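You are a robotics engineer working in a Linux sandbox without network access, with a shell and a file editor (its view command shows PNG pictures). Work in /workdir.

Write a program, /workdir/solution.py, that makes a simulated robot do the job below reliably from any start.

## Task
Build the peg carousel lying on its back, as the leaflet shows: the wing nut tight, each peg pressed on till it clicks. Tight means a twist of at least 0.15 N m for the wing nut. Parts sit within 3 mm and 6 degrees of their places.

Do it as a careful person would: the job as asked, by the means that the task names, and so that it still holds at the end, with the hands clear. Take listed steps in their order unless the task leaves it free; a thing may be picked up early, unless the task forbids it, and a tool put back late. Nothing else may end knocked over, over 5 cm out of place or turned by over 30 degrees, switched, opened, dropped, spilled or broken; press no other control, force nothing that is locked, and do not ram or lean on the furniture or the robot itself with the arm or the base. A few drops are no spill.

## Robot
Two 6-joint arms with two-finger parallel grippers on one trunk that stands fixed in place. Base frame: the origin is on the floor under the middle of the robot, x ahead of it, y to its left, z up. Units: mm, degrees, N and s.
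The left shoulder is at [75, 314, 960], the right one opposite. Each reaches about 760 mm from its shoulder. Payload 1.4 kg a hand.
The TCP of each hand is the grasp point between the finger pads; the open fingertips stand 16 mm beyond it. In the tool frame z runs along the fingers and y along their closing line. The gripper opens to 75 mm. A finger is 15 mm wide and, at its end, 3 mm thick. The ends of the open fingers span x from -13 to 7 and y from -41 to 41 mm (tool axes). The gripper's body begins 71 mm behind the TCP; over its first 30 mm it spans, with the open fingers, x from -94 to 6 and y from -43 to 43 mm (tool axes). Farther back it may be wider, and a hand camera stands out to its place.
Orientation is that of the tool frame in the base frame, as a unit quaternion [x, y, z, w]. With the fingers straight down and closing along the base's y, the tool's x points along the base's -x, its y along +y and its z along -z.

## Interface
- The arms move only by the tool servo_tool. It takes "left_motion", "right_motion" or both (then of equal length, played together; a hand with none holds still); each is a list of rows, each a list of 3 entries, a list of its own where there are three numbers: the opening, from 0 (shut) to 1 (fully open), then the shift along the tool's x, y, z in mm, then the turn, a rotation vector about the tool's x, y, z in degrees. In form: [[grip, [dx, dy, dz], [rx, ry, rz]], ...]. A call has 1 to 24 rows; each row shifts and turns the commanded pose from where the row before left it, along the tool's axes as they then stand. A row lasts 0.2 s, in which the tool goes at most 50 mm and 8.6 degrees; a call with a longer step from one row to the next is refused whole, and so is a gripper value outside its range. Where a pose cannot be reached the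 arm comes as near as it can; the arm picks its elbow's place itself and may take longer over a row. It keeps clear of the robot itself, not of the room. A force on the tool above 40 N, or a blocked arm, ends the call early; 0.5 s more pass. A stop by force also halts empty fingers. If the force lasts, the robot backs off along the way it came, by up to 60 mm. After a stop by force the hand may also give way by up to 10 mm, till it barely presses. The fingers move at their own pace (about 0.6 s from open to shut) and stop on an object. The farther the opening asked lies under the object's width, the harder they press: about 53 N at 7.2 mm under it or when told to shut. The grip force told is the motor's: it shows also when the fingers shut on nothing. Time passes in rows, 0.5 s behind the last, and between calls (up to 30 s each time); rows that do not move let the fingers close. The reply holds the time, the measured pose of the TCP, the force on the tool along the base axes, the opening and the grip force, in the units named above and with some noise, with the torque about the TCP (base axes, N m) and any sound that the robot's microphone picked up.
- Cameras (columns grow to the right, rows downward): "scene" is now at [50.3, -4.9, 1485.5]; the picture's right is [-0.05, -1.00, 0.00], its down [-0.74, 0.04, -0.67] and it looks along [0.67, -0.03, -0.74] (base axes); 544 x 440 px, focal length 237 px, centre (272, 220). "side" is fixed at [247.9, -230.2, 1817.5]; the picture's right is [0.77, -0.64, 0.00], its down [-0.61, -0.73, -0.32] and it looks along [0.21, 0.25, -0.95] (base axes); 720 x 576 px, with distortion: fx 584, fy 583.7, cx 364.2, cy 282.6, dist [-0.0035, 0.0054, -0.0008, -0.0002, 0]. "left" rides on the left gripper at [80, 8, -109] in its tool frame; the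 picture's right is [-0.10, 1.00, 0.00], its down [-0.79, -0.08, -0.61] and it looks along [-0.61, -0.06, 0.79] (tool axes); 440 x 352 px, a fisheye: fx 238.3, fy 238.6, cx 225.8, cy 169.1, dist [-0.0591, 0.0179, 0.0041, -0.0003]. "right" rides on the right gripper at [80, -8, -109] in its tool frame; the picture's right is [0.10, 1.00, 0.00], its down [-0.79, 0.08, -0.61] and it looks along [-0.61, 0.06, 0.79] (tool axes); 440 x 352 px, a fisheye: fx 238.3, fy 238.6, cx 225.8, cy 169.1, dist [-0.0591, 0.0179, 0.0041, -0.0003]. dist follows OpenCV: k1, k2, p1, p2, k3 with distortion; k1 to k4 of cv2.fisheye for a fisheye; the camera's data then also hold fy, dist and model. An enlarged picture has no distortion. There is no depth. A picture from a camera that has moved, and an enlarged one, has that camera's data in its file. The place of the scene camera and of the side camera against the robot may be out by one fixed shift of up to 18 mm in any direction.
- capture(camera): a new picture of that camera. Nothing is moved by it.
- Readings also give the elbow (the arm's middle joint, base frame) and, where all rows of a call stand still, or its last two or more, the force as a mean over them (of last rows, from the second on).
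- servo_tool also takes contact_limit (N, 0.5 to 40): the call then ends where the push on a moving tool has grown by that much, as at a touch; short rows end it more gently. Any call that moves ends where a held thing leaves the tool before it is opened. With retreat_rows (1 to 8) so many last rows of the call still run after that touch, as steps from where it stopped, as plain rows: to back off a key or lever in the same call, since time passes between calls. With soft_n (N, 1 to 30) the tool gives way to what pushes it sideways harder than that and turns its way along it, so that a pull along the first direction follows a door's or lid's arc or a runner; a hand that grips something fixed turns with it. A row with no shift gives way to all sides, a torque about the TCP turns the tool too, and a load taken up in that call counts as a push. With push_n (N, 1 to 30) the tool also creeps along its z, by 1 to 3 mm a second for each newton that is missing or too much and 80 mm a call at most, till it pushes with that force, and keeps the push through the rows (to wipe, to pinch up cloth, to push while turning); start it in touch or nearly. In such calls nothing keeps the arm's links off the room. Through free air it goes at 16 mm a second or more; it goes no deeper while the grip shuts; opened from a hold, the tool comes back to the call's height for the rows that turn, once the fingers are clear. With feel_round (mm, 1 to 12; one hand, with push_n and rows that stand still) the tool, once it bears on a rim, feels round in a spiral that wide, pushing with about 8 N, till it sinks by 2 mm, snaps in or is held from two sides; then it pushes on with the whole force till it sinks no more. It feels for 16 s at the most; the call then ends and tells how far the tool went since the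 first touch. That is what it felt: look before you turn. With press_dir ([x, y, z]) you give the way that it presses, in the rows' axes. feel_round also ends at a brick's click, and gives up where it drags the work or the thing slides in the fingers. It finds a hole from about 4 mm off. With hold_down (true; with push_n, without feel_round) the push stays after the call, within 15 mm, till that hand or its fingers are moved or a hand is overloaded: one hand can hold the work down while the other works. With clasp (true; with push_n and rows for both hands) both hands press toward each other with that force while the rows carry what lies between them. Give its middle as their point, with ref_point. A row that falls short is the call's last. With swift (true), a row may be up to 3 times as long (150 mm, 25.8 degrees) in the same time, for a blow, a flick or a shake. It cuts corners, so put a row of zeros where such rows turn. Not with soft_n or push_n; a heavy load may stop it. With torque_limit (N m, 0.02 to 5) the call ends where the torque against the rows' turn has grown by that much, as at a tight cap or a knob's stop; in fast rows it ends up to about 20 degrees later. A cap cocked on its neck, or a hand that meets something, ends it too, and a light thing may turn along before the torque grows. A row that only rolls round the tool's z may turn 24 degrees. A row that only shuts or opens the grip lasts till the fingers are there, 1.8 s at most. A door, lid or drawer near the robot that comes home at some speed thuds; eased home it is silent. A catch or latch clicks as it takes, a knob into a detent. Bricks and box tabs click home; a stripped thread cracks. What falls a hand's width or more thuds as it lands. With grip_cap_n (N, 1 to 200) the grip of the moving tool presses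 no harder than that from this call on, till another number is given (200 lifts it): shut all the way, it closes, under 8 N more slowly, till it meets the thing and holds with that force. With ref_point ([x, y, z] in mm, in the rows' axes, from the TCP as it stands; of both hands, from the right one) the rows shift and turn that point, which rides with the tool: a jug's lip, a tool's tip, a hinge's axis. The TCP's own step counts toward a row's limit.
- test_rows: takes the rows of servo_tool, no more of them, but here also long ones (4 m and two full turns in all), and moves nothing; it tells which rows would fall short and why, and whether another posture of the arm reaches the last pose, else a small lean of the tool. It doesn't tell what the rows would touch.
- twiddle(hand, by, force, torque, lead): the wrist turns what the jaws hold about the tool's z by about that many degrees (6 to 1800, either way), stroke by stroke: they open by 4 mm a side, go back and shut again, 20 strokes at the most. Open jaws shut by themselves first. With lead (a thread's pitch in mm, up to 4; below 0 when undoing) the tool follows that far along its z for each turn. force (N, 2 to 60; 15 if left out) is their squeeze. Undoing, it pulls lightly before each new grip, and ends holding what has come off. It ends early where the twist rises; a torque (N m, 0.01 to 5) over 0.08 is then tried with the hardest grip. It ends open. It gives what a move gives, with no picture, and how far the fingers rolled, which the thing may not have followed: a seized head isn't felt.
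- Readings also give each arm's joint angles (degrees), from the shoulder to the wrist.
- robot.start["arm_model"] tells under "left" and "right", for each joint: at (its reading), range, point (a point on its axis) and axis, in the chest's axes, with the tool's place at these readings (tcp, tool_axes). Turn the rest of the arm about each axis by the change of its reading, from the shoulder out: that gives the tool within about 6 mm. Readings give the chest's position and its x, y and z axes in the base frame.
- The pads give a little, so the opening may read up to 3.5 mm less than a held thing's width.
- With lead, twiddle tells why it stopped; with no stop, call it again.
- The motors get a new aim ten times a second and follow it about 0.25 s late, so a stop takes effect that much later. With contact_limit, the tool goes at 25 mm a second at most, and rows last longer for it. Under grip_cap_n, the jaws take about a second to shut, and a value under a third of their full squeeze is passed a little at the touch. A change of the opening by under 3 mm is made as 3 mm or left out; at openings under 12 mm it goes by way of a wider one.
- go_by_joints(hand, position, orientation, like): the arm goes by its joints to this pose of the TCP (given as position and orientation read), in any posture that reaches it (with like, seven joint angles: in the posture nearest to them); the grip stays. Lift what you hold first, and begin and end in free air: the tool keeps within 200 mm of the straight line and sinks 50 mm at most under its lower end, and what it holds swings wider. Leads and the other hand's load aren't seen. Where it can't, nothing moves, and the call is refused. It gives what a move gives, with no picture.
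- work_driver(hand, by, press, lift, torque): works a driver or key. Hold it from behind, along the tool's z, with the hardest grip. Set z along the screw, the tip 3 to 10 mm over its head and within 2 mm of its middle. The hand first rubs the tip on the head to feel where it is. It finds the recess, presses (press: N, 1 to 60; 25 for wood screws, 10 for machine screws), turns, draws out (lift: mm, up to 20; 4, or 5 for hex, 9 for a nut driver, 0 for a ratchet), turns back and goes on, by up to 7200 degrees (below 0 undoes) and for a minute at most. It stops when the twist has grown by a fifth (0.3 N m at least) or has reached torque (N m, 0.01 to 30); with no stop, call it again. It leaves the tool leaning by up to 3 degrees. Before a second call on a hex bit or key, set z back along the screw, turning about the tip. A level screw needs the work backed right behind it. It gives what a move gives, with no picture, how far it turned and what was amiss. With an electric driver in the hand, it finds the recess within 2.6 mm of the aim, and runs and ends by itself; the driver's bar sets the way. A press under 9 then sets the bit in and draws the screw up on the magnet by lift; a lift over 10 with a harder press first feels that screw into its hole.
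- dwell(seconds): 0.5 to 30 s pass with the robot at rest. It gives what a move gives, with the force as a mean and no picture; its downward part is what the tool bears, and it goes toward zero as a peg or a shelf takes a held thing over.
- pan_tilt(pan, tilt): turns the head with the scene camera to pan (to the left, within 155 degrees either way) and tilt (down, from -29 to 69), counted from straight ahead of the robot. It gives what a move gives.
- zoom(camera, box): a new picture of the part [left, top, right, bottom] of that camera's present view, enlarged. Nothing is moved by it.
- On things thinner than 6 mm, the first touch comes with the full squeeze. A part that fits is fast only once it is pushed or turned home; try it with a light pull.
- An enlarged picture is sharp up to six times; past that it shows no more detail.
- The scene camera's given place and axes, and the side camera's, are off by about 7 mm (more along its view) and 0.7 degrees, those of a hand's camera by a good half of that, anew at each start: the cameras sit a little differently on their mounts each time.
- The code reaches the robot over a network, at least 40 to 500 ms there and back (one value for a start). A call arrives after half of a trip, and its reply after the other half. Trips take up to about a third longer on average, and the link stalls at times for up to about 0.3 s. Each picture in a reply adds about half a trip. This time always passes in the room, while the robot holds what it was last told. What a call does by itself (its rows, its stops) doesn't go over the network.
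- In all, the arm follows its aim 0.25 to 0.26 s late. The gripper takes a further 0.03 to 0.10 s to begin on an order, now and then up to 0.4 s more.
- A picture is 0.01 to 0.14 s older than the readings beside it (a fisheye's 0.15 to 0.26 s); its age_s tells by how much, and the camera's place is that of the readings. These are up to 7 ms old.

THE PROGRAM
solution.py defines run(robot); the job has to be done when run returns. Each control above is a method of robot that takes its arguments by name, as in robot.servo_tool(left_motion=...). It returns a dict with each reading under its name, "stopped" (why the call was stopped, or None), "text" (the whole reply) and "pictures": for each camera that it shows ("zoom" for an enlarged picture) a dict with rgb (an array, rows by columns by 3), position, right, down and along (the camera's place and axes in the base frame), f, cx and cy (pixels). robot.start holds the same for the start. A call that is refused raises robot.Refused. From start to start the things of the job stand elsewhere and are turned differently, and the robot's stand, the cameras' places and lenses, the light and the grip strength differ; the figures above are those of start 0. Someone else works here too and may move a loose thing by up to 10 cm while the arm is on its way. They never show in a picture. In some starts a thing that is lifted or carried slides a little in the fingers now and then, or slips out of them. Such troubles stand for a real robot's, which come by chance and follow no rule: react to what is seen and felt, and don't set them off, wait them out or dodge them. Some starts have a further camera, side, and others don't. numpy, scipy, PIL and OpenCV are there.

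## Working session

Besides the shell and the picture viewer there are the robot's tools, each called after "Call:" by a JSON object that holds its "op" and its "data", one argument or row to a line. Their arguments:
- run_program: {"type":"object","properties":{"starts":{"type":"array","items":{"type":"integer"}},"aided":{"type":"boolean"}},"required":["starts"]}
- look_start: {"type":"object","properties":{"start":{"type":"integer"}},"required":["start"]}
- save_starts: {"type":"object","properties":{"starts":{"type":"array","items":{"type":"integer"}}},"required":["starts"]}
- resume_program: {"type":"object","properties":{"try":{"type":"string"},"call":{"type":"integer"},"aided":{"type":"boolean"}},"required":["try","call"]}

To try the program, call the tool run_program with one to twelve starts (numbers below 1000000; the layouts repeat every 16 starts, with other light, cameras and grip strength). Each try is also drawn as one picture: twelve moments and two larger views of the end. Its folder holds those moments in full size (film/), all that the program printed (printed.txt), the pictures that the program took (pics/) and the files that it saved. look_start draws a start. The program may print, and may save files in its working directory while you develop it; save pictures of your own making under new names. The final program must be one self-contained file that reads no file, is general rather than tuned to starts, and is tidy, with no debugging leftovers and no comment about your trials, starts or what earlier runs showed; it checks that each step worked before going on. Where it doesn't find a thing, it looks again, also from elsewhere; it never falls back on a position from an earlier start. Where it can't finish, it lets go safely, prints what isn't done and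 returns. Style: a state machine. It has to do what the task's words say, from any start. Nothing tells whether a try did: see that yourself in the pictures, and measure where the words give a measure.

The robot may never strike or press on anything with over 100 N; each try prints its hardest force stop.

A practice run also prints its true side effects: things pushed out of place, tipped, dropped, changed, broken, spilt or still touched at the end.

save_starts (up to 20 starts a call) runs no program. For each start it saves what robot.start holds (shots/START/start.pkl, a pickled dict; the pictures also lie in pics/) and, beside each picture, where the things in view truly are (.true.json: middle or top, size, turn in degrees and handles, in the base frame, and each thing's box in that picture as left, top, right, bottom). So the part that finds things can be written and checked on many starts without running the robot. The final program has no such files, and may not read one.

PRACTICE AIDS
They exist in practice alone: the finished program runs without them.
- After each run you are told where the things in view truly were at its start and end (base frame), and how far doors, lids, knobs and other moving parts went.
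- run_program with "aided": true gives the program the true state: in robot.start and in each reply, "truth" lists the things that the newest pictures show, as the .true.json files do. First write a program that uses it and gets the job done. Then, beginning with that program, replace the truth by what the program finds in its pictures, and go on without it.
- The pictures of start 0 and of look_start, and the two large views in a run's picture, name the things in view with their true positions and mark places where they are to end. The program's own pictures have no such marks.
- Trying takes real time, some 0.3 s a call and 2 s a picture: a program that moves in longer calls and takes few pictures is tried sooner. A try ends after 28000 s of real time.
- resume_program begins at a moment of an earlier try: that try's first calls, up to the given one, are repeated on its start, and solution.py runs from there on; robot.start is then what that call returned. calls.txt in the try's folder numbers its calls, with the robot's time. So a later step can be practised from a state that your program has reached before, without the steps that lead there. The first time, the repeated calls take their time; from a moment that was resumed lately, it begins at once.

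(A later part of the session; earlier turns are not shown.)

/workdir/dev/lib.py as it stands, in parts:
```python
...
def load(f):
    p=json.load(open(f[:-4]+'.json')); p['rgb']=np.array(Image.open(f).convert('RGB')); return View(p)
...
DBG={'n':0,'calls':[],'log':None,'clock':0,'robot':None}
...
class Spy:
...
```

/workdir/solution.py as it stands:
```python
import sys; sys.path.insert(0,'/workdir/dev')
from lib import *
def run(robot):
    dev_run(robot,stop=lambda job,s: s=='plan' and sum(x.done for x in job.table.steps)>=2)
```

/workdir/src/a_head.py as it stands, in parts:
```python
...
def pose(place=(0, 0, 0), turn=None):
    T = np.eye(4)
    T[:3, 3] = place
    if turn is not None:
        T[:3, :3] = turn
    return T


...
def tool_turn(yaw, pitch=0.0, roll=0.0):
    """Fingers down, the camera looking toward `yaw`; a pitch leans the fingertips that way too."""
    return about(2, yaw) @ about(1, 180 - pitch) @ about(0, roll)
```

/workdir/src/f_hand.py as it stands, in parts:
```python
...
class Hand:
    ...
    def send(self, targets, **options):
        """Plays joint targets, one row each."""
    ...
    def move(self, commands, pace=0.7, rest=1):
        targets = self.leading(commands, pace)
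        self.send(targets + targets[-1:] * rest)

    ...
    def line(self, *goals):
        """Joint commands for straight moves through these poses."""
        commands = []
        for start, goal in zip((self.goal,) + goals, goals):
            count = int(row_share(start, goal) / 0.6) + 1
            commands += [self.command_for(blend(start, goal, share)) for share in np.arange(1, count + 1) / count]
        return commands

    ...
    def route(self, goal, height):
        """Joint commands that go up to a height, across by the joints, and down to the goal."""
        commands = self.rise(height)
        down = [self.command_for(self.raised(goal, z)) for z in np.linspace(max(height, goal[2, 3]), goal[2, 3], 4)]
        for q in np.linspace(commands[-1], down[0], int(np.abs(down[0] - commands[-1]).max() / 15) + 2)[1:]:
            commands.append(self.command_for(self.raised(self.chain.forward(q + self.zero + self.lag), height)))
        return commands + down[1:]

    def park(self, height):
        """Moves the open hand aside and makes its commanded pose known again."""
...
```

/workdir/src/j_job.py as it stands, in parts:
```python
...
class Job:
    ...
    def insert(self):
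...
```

View /workdir/v/a.png

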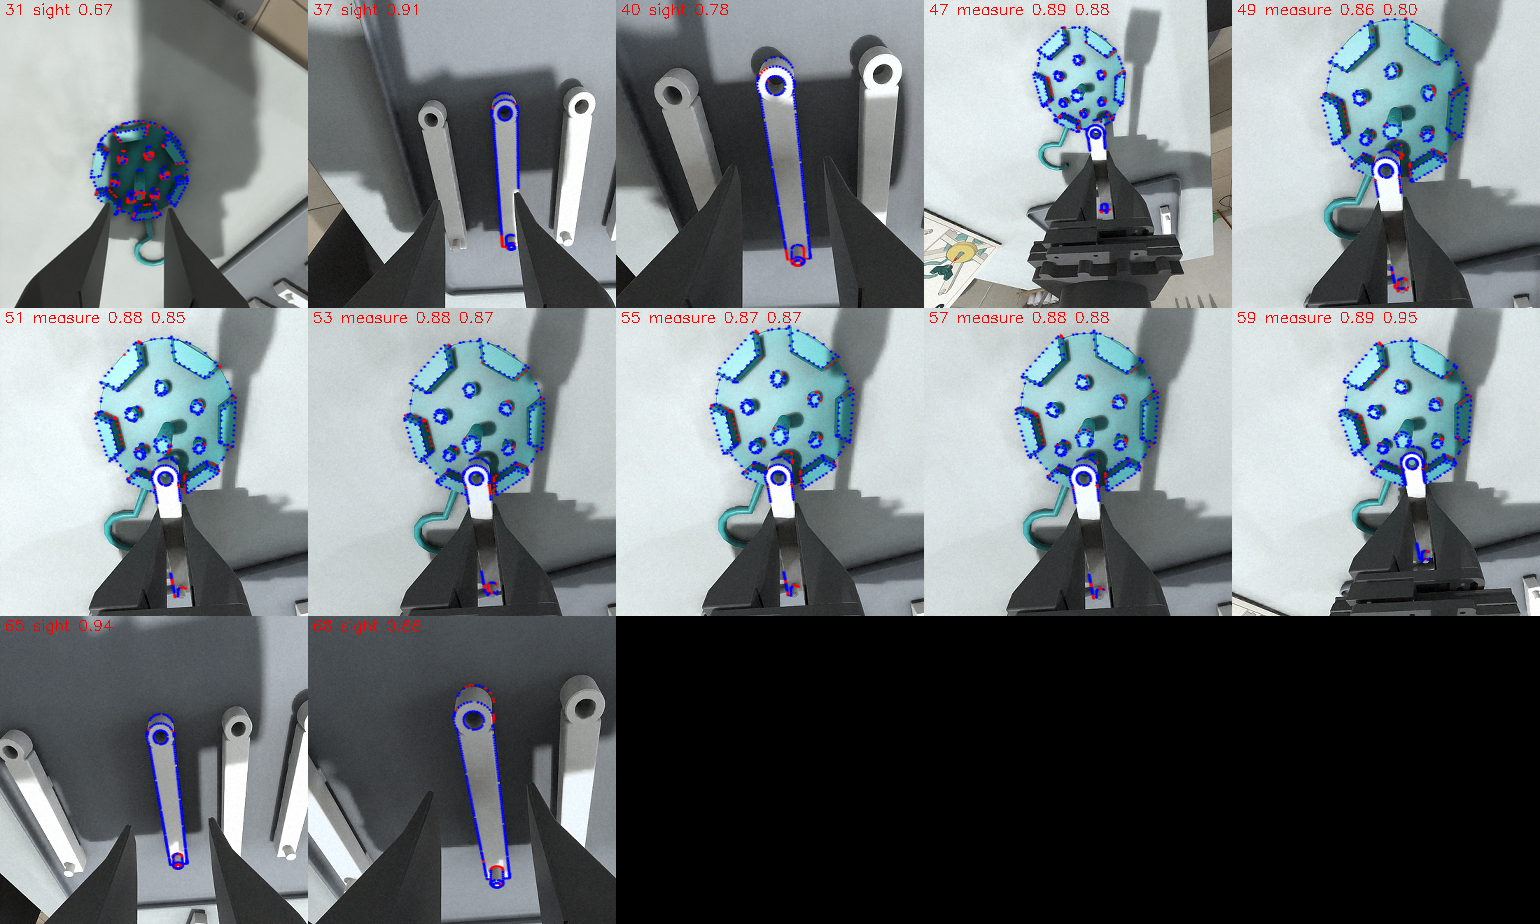

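```bash
cd /workdir && cat > tools/calls.py <<'EOF'
import pickle,sys,glob,numpy as np
np.set_printoptions(precision=2,suppress=True,linewidth=200,sign=' ',floatmode='fixed')
C=pickle.load(open(glob.glob(f'/workdir/runs/{sys.argv[1]}*/calls.pkl')[0],'rb')); lo,hi=int(sys.argv[2]),int(sys.argv[3]); prev={}
for n,side,j,a,F,M,w,z in C:
    if lo<=n<=hi and side in prev: print(n,side[0],'ask',a-prev[side],'off',j-a,'F',F.round(1).tolist())
    prev[side]=j
EOF
python tools/calls.py 015 44 104; cat tools/plotj.py | head -30; sed -n 1,200p runs/005_start0/solution.py | head -60
```

```text
44 l ask [-10.35  -3.58 -16.99  21.30  -0.25 -92.13] off [ 0.37 -1.04  1.08 -0.85  0.48  1.83] F [-5.0, 3.1, -1.0]
45 l ask [-10.91  12.22  -3.94  -7.14  -0.23 -98.28] off [ 0.36 -0.64 -1.41  1.50  0.39  0.43] F [1.4, 0.3, 2.3]
46 l ask [-0.36  0.64  1.41 -1.50 -0.39 -0.43] off [ 0.36 -0.70 -1.25  1.14  0.39  0.44] F [0.4, 0.4, 1.4]
48 l ask [-0.47  3.27 -2.40 -3.95  0.60  2.69] off [ 0.05 -0.15 -0.12  0.29 -0.24 -0.48] F [-0.1, -0.8, 0.0]
50 l ask [ 0.18  0.54 -0.56  0.10  1.05  2.79] off [ 0.06 -0.12  0.37 -0.10 -0.23 -0.41] F [-1.4, -0.6, -0.2]
52 l ask [ 0.85  0.47 -0.26 -0.60  2.00  1.33] off [-0.12 -0.09  0.55 -0.08 -0.28 -0.38] F [0.8, -0.7, -0.9]
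54 l ask [-0.44 -0.41 -0.98  0.99 -1.31 -0.61] off [ 0.24  0.28  0.46 -0.53  0.22  0.17] F [0.3, -0.8, -1.1]
56 l ask [-0.07 -0.04 -0.52  0.48  0.82  0.36] off [ 0.12  0.16  0.22 -0.12 -0.26 -0.33] F [0.1, -0.2, 0.6]
58 l ask [-0.12  3.91  1.03 -2.40  0.26  0.33] off [ 0.10 -1.74 -0.59  1.07 -0.05 -0.35] F [0.4, -0.1, 4.9]
60 l ask [-0.12 -0.15 -0.31  0.21  0.14  0.21] off [ 0.11 -0.04  0.55 -0.42 -0.18 -0.22] F [-0.1, 0.4, 1.7]
61 l ask [-0.11  0.04 -0.55  0.42  0.18  0.22] off [ 0.19 -0.01  0.47 -0.36 -0.18 -0.14] F [1.0, -0.7, 0.2]
62 l ask [-0.19 -4.74 -2.71  5.90  0.18  0.14] off [ 0.15  1.28  1.50 -1.08 -0.14 -0.18] F [-0.6, 0.6, -2.5]
63 l ask [ 12.94 -10.05  -0.65   9.65   3.77  96.95] off [-0.39  1.40 -0.48  0.50 -0.85 -2.21] F [5.6, -1.9, -0.2]
64 l ask [12.54  0.23  7.70 -6.42  3.73 93.61] off [-0.28 -1.40  0.22  0.10 -0.66 -0.83] F [0.5, -0.5, 1.9]
66 l ask [-0.44  3.41  3.14 -6.44 -0.16  0.34] off [ 0.22 -0.38  0.48 -0.04  0.01  0.11] F [-0.2, 0.1, -0.1]
67 l ask [-0.25  0.29 -0.41 -0.01  0.04 -0.15] off [ 0.20 -0.29  0.40  0.00 -0.04  0.11] F [0.7, -0.7, 0.0]
69 l ask [-0.49  1.26  0.17 -1.82 -0.39 -0.37] off [ 0.25 -0.35  1.03 -0.39  0.14  0.12] F [-0.2, 0.7, 0.6]
70 l ask [-0.29  0.49 -1.39  0.58 -0.28 -0.21] off [ 0.17 -0.25  0.71 -0.48  0.11  0.15] F [0.4, 0.1, 0.4]
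71 l ask [-0.75  3.44  1.03 -2.84 -0.30 -1.10] off [ 0.47 -1.45  0.17  0.02  0.22  0.36] F [0.4, 0.9, 2.0]
72 l ask [-0.47  1.45 -0.17 -0.02 -0.22 -0.36] off [ 0.46 -1.45  0.20 -0.01  0.22  0.50] F [0.6, 0.9, 2.1]
73 l ask [ -31.82   16.81  -45.09   22.53  -13.69 -134.90] off [ 0.14 -1.66  0.34  0.46  0.56  0.72] F [1.1, -0.5, 1.6]
74 l ask [-0.14  3.62  4.26 -7.02 -0.56 -0.72] off [ 0.11 -1.17 -0.12  0.13  0.57  0.36] F [0.6, -0.4, 1.7]
76 l ask [ 0.67  1.86 -0.65 -1.82  1.62  0.49] off [-0.07 -0.68  0.96 -0.31 -0.29 -0.40] F [-4.3, 2.5, -0.6]
78 l ask [ 0.21  1.55 -2.46  1.27  0.45  2.38] off [-0.04 -0.60  1.31 -0.86 -0.19 -0.40] F [-4.6, 3.5, -0.8]
80 l ask [-0.11 -0.87  0.95 -0.55 -0.40 -0.37] off [ 0.09  0.90  0.31 -0.07  0.30  0.10] F [-0.1, 0.3, -1.3]
81 l ask [-0.14 -1.26  0.05 -0.27 -0.59 -0.34] off [ 0.08  0.57  0.59 -0.21  0.13 -0.01] F [-3.7, 3.9, -0.7]
82 l ask [-0.10 -0.93 -0.47  0.16 -0.15 -0.03] off [ 0.07  0.43  0.40 -0.17 -0.03 -0.06] F [-1.1, 1.6, -1.0]
84 l ask [-0.43 -1.27  0.84 -0.92 -0.24  0.52] off [ 0.13  0.51  0.59 -0.09  0.10 -0.45] F [0.3, 0.1, -0.8]
86 l ask [-0.13  2.82  0.94 -2.37 -0.10  0.45] off [ 0.12 -1.82 -1.19  1.71  0.18 -0.35] F [-1.1, 0.8, 5.6]
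88 l ask [ 0.51  2.51 -4.10  4.50  1.04 -1.08] off [-0.19 -1.40  1.21 -1.01 -0.76  0.37] F [-7.1, 5.2, 1.1]
89 l ask [-0.10 -0.77 -0.28 -0.58  0.27  0.12] off [ 0.11  0.51  0.81 -0.22  0.04 -0.10] F [0.6, -1.1, -0.9]
91 l ask [-0.07 -1.30 -0.42 -0.31 -0.59 -0.24] off [ 0.03  1.13 -0.36  0.42  0.34  0.02] F [0.4, -0.5, -1.4]
93 l ask [ 0.08 -1.69  0.97 -0.81 -0.37 -0.64] off [-0.09  0.84  0.13  0.09  0.05 -0.13] F [0.5, -0.4, -0.9]
95 l ask [ 0.16 -0.59 -0.39  0.24  0.01  0.10] off [-0.08  0.25  0.40 -0.26 -0.15 -0.23] F [2.6, -1.7, -1.1]
96 l ask [ 0.11  0.10 -0.52  0.49  0.31  0.30] off [-0.05 -0.14  0.48 -0.32 -0.07 -0.28] F [-2.6, 2.6, 0.0]
97 l ask [ 0.05  0.50 -0.58  0.44  0.08  0.33] off [-0.02 -0.24  0.38 -0.25 -0.02 -0.32] F [-0.2, 0.1, 0.4]
99 l ask [ 0.01  2.29 -3.38  2.10  0.86  3.00] off [-0.05 -0.41 -0.05  0.02 -0.28 -0.47] F [-5.7, 4.5, -0.4]
100 l ask [ 0.06  0.61  0.32 -0.17  0.43  0.58] off [-0.09 -0.03  0.16 -0.13 -0.09 -0.09] F [-2.4, 1.9, -1.2]
102 l ask [ 0.09  3.32  1.39 -2.32  0.09  0.09] off [-0.08 -2.07 -0.29  1.06  0.01 -0.26] F [-4.4, 3.7, 4.2]
104 l ask [ 0.07  0.13 -0.15  0.11  0.13  0.21] off [-0.10 -0.22  0.09 -0.05 -0.19 -0.12] F [-2.5, 2.1, 0.8]
import sys,pickle,numpy as np,cv2
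sys.path.insert(0,'/workdir/dev')
from base import *
def plot(series,w=1500,h=220,title=''):
    im=np.full((h,w,3),255,np.uint8)
    lo=min(np.min(s) for s in series);hi=max(np.max(s) for s in series)
    cols=[(0,0,0),(0,0,255),(255,0,0),(0,150,0),(200,0,200),(0,150,200)]
    y=lambda v:int(h-10-(v-lo)/(hi-lo+1e-9)*(h-20))
    if lo<0<hi: cv2.line(im,(0,y(0)),(w,y(0)),(200,200,200))
    for s,c in zip(series,cols):
        pts=np.array([(int(50+i*(w-60)/len(s)),y(v)) for i,v in enumerate(s)])
        cv2.polylines(im,[pts],False,c,1,cv2.LINE_AA)
    cv2.putText(im,f'{hi:.2f} {title}',(2,12),0,0.4,(0,0,0));cv2.putText(im,f'{lo:.2f}',(2,h-4),0,0.4,(0,0,0))
    return im
if __name__=='__main__':
    log,K=pickle.load(open(sys.argv[1]+'/log.pkl','rb'))
    qc=np.array([l[1] for l in log]); qm=np.array([qof(l[4],'left') for l in log])
    tau=[]
    for l,q in zip(log,qm):
        p,R,J=K.fk(q,True); J=J.copy(); J[:3]/=1000
        tau.append(J.T@np.r_[l[4]['left_force'],l[4]['left_torque']])
    tau=np.array(tau)
    print(np.abs(np.array([K.fk(q)[0]-l[4]['left_position'] for l,q in zip(log,qm)])).max(0))
    cv2.imwrite('v/p.png',np.vstack([plot([qc[:,j]-qc[0,j],qm[:,j]-qc[0,j],-tau[:,j]*[1,1,1,2,5,5][j]],title=f'j{j}') for j in range(6)]))
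import sys; sys.path.insert(0,'/workdir/dev')
from base import *
def run(robot):
    L=H(robot,'left'); K=Kin(robot.start,'left')
    log=[]
    def rec(tag,qc):
        r=L.r; log.append((tag,qc.copy(),L.p.copy(),L.R.as_quat(),{k:v for k,v in r.items() if k.startswith('left_') or k=='clock'}))
    L.go([([430,120,850],tool(-30,5))])
    q0=K.ik(L.p,L.R,qof(L.r,'left')); print(q0); rec(-1,q0)
    for j in range(6):
        st=[0.2,0.25,0.3,0.3,0.3,0.3][j]
        q=q0.copy()
        for d in [1]*12+[-1]*24+[1]*12:
            q[j]+=d*st
            L.go([K.fk(q)],tag=None); rec(j,q)
    pickle.dump((log,K),open('log.pkl','wb'))
```

```bash
cd /workdir && python tools/plotj.py runs/005_start0 && python - <<'EOF'
import cv2
im=cv2.imread('/workdir/v/p.png'); cv2.imwrite('/workdir/v/p.png',cv2.resize(im,None,fx=0.8,fy=0.8,interpolation=cv2.INTER_AREA))
EOF
for r in 006 007 008; do echo == $r; cat runs/${r}_start0/solution.py | head -40; done
```

```text
[0.61507932 0.83820071 0.77328844]
== 006
import sys; sys.path.insert(0,'/workdir/dev')
from base import *
def run(robot):
    L=H(robot,'left'); R=H(robot,'right')
    def view(Hd,P,yaw,pitch,off,half):
        P=np.array(P,float); Rr=tool(yaw,pitch)
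        p=P-Rr.apply(off)
        Hd.go([(p+[0,0,50],Rr),(p,Rr),(p,Rr),(p,Rr)])
        shot(robot,Hd.h,P,half)
        Hd.go([(p+[0,0,50],Rr)],tag=None)
    hub=[510,109,755]
    view(L,hub,-20,10,[30,0,75],55)
    view(L,hub,-40,35,[-10,0,85],50)
    view(L,hub,-60,50,[-10,0,85],45)
    view(L,hub,60,-5,[55,0,65],55)
    arm=[414,337,758]
    view(L,arm,0,35,[-10,0,65],55)
    view(L,arm,0,50,[-10,0,75],55)
    view(L,[418,385,758],0,50,[-10,0,75],22)
    view(L,[410,290,758],0,50,[-10,0,75],22)
    view(L,arm,-90,0,[50,0,65],60)
    view(L,[418,385,758],-90,0,[50,0,55],22)
    view(L,[410,290,758],90,20,[0,0,55],22)
    L.go([([300,450,950],tool())])
    peg=[462,-208,781]
    view(R,peg,0,35,[-10,0,95],45)
    view(R,peg,0,50,[-10,0,95],45)
    view(R,[462,-208,755],0,50,[-10,0,105],20)
    view(R,[462,-208,805],0,50,[-10,0,75],20)
    view(R,[463,-133,781],-80,35,[-10,0,95],45)
    view(R,[463,-133,781],80,0,[50,0,95],45)
    view(R,[623,-160,749],10,30,[20,0,125],38)
    view(R,[622,-265,755],0,30,[20,0,125],28)
    view(R,[622,-265,755],0,45,[0,0,125],28)
== 007
import sys; sys.path.insert(0,'/workdir/dev')
from base import *
np.set_printoptions(precision=2,suppress=True,linewidth=150)
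def run(robot):
    L=H(robot,'left'); K=Kin(robot.start,'left')
    rng=np.random.default_rng(0)
    res={}
    A=np.array([0.6,2.0,-1.6,1.0,-1.0,0.9])
    def seq(name):
        if name=='p1s1': return [(1-k/23)*(-1)**k for k in range(24)]
        if name=='p1s1.5': return [1.5*(1-k/23)*(-1)**k for k in range(24)]
        if name=='p1s2': return [2*(1-k/23)*(-1)**k for k in range(24)]
        if name=='p2s1': return [(1-(k//2)/11)*(-1)**(k//2) for k in range(24)]
        if name=='p2s1.5': return [1.5*(1-(k//2)/11)*(-1)**(k//2) for k in range(24)]
    for it in range(8):
        p=np.array([420,100,830])+rng.uniform(-30,30,3)*[1,2,0.3]
        R=tool(-30+rng.uniform(-60,60),rng.uniform(5,15))
        q0=K.ik(p,R,qof(L.r,'left'))
        for name in ['p1s1','p1s1.5','p1s2','p2s1','p2s1.5']:
            q=p+[rng.uniform(-60,0),rng.uniform(-30,30),rng.uniform(20,60)]
            L.go([(q,R),(p,R)],tag=None)
            L.go([K.fk(q0+a*A) for a in seq(name)],tag=None)
            e=qof(L.r,'left')-q0
            print(it,name,L.e,e)
            res.setdefault(name,[]).append(np.r_[L.e,e])
    for k,v in res.items(): print(k,np.mean(v,0),np.std(v,0))
== 008
import sys; sys.path.insert(0,'/workdir/dev')
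from base import *
def run(robot):
    L=H(robot,'left'); R=H(robot,'right')
    L.go([([420,0,860],tool(-30,10))]); L.go([(L.p,L.R)]*3)
    for g in (1,0.7,0.4,0.16,0):
        L.go([(L.p,L.R)]*5,g=g)
        robot.capture(camera='left')
        robot.zoom(camera='left',box=[110,90,340,320])
    L.go([([380,130,900],tool(-30,0))],g=0.5)
    R.go([([380,-200,930],tool(30,20)),([380,-110,900],tool(85,50))]); R.go([(R.p,R.R)]*3)
    for yaw in (-30,0,45,-90):
        L.go([([380,60,880],tool(yaw,0))]);L.go([(L.p,L.R)]*3)
        shot(robot,'right',L.p+[0,0,30],70)
```

View /workdir/v/p.png

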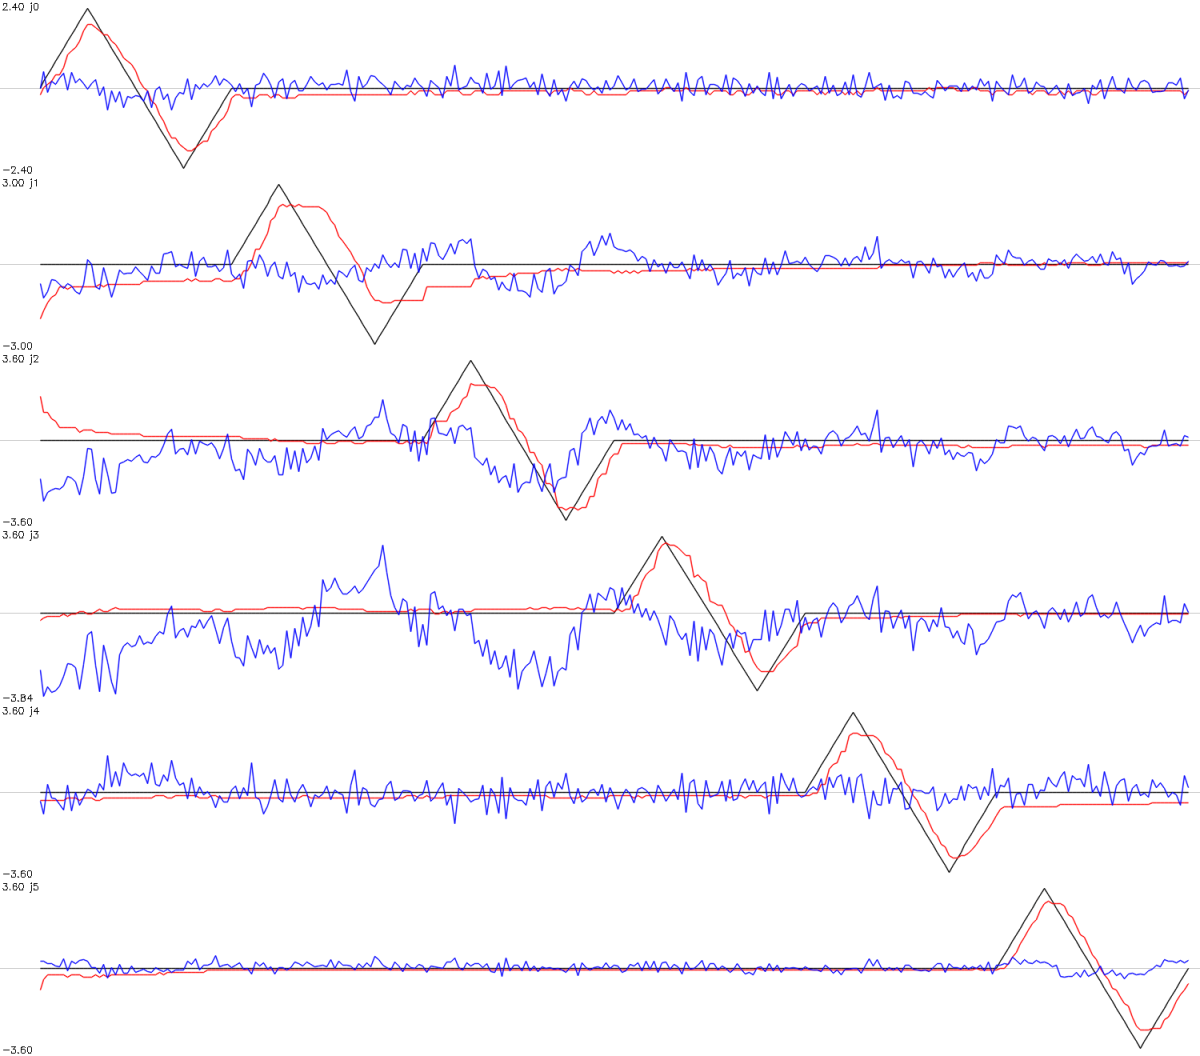

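```bash
cd /workdir && cat runs/007_start0/printed.txt | tail -48
```

```text
0 p1s1 [0.88 2.43 2.06] [-0.17 -0.28 -0.09  0.25  0.32  0.24]
0 p1s1.5 [-1.92  1.53 -3.34] [0.03 0.42 0.11 0.15 0.12 0.24]
0 p1s2 [-1.32  1.23 -2.24] [ 0.03  0.12  0.31 -0.15  0.12  0.14]
0 p2s1 [-0.72  0.63 -2.54] [-0.07  0.62 -0.49  0.55 -0.08  0.04]
0 p2s1.5 [-0.82  0.43 -0.54] [ 0.03  0.02  0.11  0.05  0.12 -0.06]
1 p1s1 [-3.6   0.99  0.13] [-0.03 -0.37  0.47  0.23 -0.53  0.01]
1 p1s1.5 [-1.9  -0.31 -2.17] [ 0.07  0.43 -0.23  0.43 -0.43  0.01]
1 p1s2 [-1.6  -0.71 -2.77] [ 0.17  0.43 -0.13  0.13 -0.03  0.11]
1 p2s1 [-1.    1.49 -1.27] [-0.13  0.13  0.17  0.13  0.07  0.31]
1 p2s1.5 [-2.3   1.49 -2.07] [ 0.07  0.03  0.47  0.03 -0.03  0.01]
2 p1s1 [ 0.01 -0.22  3.8 ] [ 0.12 -0.39 -0.29  0.47  0.36  0.27]
2 p1s1.5 [-1.29 -0.22 -2.1 ] [ 0.12  0.51 -0.29  0.37  0.16  0.27]
2 p1s2 [ 0.01  0.88 -3.3 ] [ 0.02  0.71 -0.29  0.17  0.06 -0.03]
2 p2s1 [-1.69  0.08 -2.  ] [0.12 0.31 0.01 0.17 0.16 0.17]
2 p2s1.5 [-1.09  0.58 -0.1 ] [ 0.02  0.01 -0.09  0.37 -0.04 -0.13]
3 p1s1 [ 0.13 -2.72  3.27] [ 0.14 -0.29 -0.3   0.17 -0.45  0.12]
3 p1s1.5 [-0.77 -0.62 -1.53] [ 0.04  0.21 -0.   -0.03 -0.15  0.22]
3 p1s2 [0.73 0.08 0.47] [ 0.04  0.01 -0.2   0.07  0.05  0.22]
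3 p2s1 [-2.57  0.08 -2.53] [ 0.24  0.21  0.4  -0.13  0.05  0.02]
3 p2s1.5 [ 1.03 -1.62  1.17] [ 0.24  0.31 -0.7   0.47  0.15  0.12]
4 p1s1 [-2.76 -0.89  0.47] [ 0.13 -0.25  0.34  0.05 -0.42 -0.24]
4 p1s1.5 [-1.66 -0.99 -0.23] [ 0.13  0.05 -0.06  0.25 -0.32  0.36]
4 p1s2 [-2.76  0.91 -3.53] [ 0.13  0.25  0.44 -0.15  0.08  0.06]
4 p2s1 [-2.36 -0.29 -2.23] [ 0.23  0.25  0.04  0.25 -0.02  0.06]
4 p2s1.5 [-3.06  0.01 -2.83] [ 0.23  0.15  0.44 -0.15  0.08  0.06]
5 p1s1 [-3.7  -1.98  2.77] [ 0.27 -0.83  0.78 -0.18 -0.49  0.1 ]
5 p1s1.5 [-1.5  -0.98 -2.73] [ 0.07  0.37  0.18 -0.28 -0.29  0.2 ]
5 p1s2 [-2.6   1.72 -1.03] [ 0.07 -0.33  0.88 -0.28  0.11  0.1 ]
5 p2s1 [-1.9  -0.08 -3.53] [ 0.07  0.47  0.08  0.02 -0.09  0.2 ]
5 p2s1.5 [-3.1   1.42 -3.93] [ 0.07 -0.03  1.08 -0.68  0.01  0.  ]
6 p1s1 [-3.06  0.36 -0.49] [ 0.21 -0.36  0.85 -0.28  0.18  0.42]
6 p1s1.5 [-3.46  1.66 -2.39] [ 0.01 -0.16  0.85 -0.18  0.08  0.32]
6 p1s2 [-2.56 -1.04 -1.29] [ 0.31 -0.06  0.45 -0.18  0.08  0.42]
6 p2s1 [-2.56 -0.14 -3.89] [ 0.31  0.14  0.65 -0.58  0.08  0.22]
6 p2s1.5 [-2.36  1.16 -4.59] [ 0.01  0.44  0.55 -0.38 -0.02  0.02]
7 p1s1 [-1.86  0.63 -1.27] [ 0.19  0.01  0.37 -0.08  0.52  0.48]
7 p1s1.5 [-0.76 -0.47 -2.97] [ 0.19  0.41  0.17 -0.38  0.22  0.38]
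7 p1s2 [-2.56  0.83 -1.37] [ 0.09 -0.19  0.77 -0.28  0.02  0.08]
7 p2s1 [-1.56  0.63  0.33] [ 0.09 -0.29  0.47 -0.08  0.22  0.18]
7 p2s1.5 [-3.96  2.73 -4.37] [-0.01 -0.19  1.47 -0.78  0.02 -0.02]
p1s1 [-1.75 -0.18  1.34  0.11 -0.34  0.27  0.08 -0.06  0.18] [1.71 1.55 1.76 0.13 0.22 0.42 0.23 0.42 0.21]
p1s1.5 [-1.66 -0.05 -2.18  0.08  0.28  0.09  0.04 -0.08  0.25] [0.8  0.99 0.9  0.06 0.22 0.33 0.29 0.23 0.11]
p1s2 [-1.58  0.49 -1.88  0.11  0.12  0.28 -0.08  0.06  0.14] [1.24 0.9  1.25 0.09 0.32 0.41 0.17 0.05 0.12]
p2s1 [-1.8   0.3  -2.21  0.11  0.23  0.17  0.04  0.05  0.15] [0.65 0.55 1.23 0.14 0.25 0.33 0.31 0.1  0.09]
p2s1.5 [-1.96  0.77 -2.16  0.08  0.09  0.42 -0.13  0.04  0.  ] [1.49 1.19 2.01 0.09 0.19 0.63 0.43 0.07 0.07]
```

```bash
cd /workdir && cat > solution.py <<'EOF'
import sys; sys.path.insert(0,'/workdir/dev')
from lib import *
def run(robot):
    DBG['robot']=robot=Spy(robot); DBG['log']=open('log.txt','w'); rng=np.random.default_rng(0); out=[]
    for side,s in (('left',1),('right',-1)):
        h=Hand(robot,side); h.park(905)
        h.move(h.route(pose((400,s*30,850),tool_turn(-s*rng.uniform(0,70),5)),905),rest=2); home=h.joints
        for it in range(110):
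            big=it%3==0; rows=1+it%2
            A=FRICTION_BAND*rng.uniform(0.4,2.6,6)*np.where(rng.random(6)<0.5+np.clip(home-h.joints,-0.4,0.4),1,-1)
            if not big: A[:3]=0
            q=h.joints; end=q+np.sign(A)*np.maximum(0,np.abs(A)*(0.6 if rows==1 else 0.9)-FRICTION_BAND)
            h.send([q+A]*rows+[end]); out.append((side,big,rows,q,A,h.joints-q,end-q)); h.command=end
        h.park(905)
    pickle.dump(out,open('out.pkl','wb'))
EOF
```

```text
(no output)
```

Call:
{"op": "run_program", "data": {
  "starts": [1],
  "aided": true
}}

```text
start 1: the program ran to its end; ended at 275 s after 232 calls; force stops 0; side effects: none; picture: runs/016_start1/film.png
truly, at the start (base frame, mm): carousel hub middle [491.0, -51.0, 761.0], turned -141.0 degrees; carousel arm middle [372.0, 279.0, 758.0], turned -100.0 degrees; carousel arm middle [414.0, 272.0, 758.0], turned -100.0 degrees; carousel arm middle [456.0, 264.0, 758.0], turned -100.0 degrees; carousel arm middle [499.0, 257.0, 758.0], turned -100.0 degrees; carousel arm middle [541.0, 250.0, 758.0], turned -100.0 degrees; carousel arm middle [583.0, 243.0, 758.0], turned -100.0 degrees; locking disc middle [550.0, -270.0, 749.0], turned -90.0 degrees; swivel peg middle [390.0, -245.0, 781.0], turned -90.0 degrees; swivel peg middle [390.0, -320.0, 781.0], turned -90.0 degrees; swivel peg middle [390.0, -395.0, 781.0], turned -90.0 degrees; swivel peg middle [460.0, -245.0, 781.0], turned -90.0 degrees; swivel peg middle [460.0, -320.0, 781.0], turned -90.0 degrees; swivel peg middle [460.0, -395.0, 781.0], turned -90.0 degrees; wing nut middle [550.0, -375.0, 755.0], turned -90.0 degrees; peg tray middle [475.0, -320.0, 746.0], turned -90.0 degrees
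truly, at the end (base frame, mm): carousel hub middle [554.0, -64.0, 761.0], turned -153.0 degrees; carousel arm middle [372.0, 279.0, 758.0], turned -100.0 degrees; carousel arm middle [414.0, 272.0, 758.0], turned -100.0 degrees; carousel arm middle [456.0, 264.0, 758.0], turned -100.0 degrees; carousel arm middle [499.0, 257.0, 758.0], turned -100.0 degrees; carousel arm middle [541.0, 250.0, 758.0], turned -100.0 degrees; carousel arm middle [583.0, 243.0, 758.0], turned -100.0 degrees; locking disc middle [550.0, -270.0, 749.0], turned -90.0 degrees; swivel peg middle [390.0, -245.0, 781.0], turned -90.0 degrees; swivel peg middle [390.0, -320.0, 781.0], turned -90.0 degrees; swivel peg middle [390.0, -395.0, 781.0], turned -90.0 degrees; swivel peg middle [460.0, -245.0, 781.0], turned -90.0 degrees; swivel peg middle [460.0, -320.0, 781.0], turned -90.0 degrees; swivel peg middle [460.0, -395.0, 781.0], turned -90.0 degrees; wing nut middle [550.0, -375.0, 755.0], turned -90.0 degrees; peg tray middle [475.0, -320.0, 746.0], turned -90.0 degrees
```

```bash
cd /workdir && cat > /tmp/p.py <<'EOF'
import pickle,numpy as np,cv2
O=pickle.load(open('/workdir/runs/016_start1/out.pkl','rb'))
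W=260; ims=[]
for rows in (1,2):
    r=[]
    for j in range(6):
        im=np.full((W,W,3),255,np.uint8); m=[0.9,3.5,2.4,2,2,2][j]
        P=lambda x,y:(int(W/2+x/m*W/2),int(W/2-y/m*W/2))
        cv2.line(im,P(-m,0),P(m,0),(200,200,200));cv2.line(im,P(0,-m),P(0,m),(200,200,200));cv2.line(im,P(-m,-m),P(m,m),(200,200,200))
        for side,big,rw,q,A,d,e in O:
            if rw==rows: cv2.circle(im,P(A[j],d[j]),2,((0,0,255) if side=='left' else (255,0,0)) if not(big and j>2) else (0,180,0),-1)
        cv2.putText(im,f'j{j} rows{rows} +-{m}',(2,12),0,0.4,(0,0,0)); r.append(im)
    ims.append(np.hstack(r))
cv2.imwrite('/workdir/v/p.png',np.vstack(ims))
print(np.std([d[:3] for s,b,rw,q,A,d,e in O if not b],0))
EOF
python /tmp/p.py
```

```text
[0.04533593 0.07671981 0.12946731]
```

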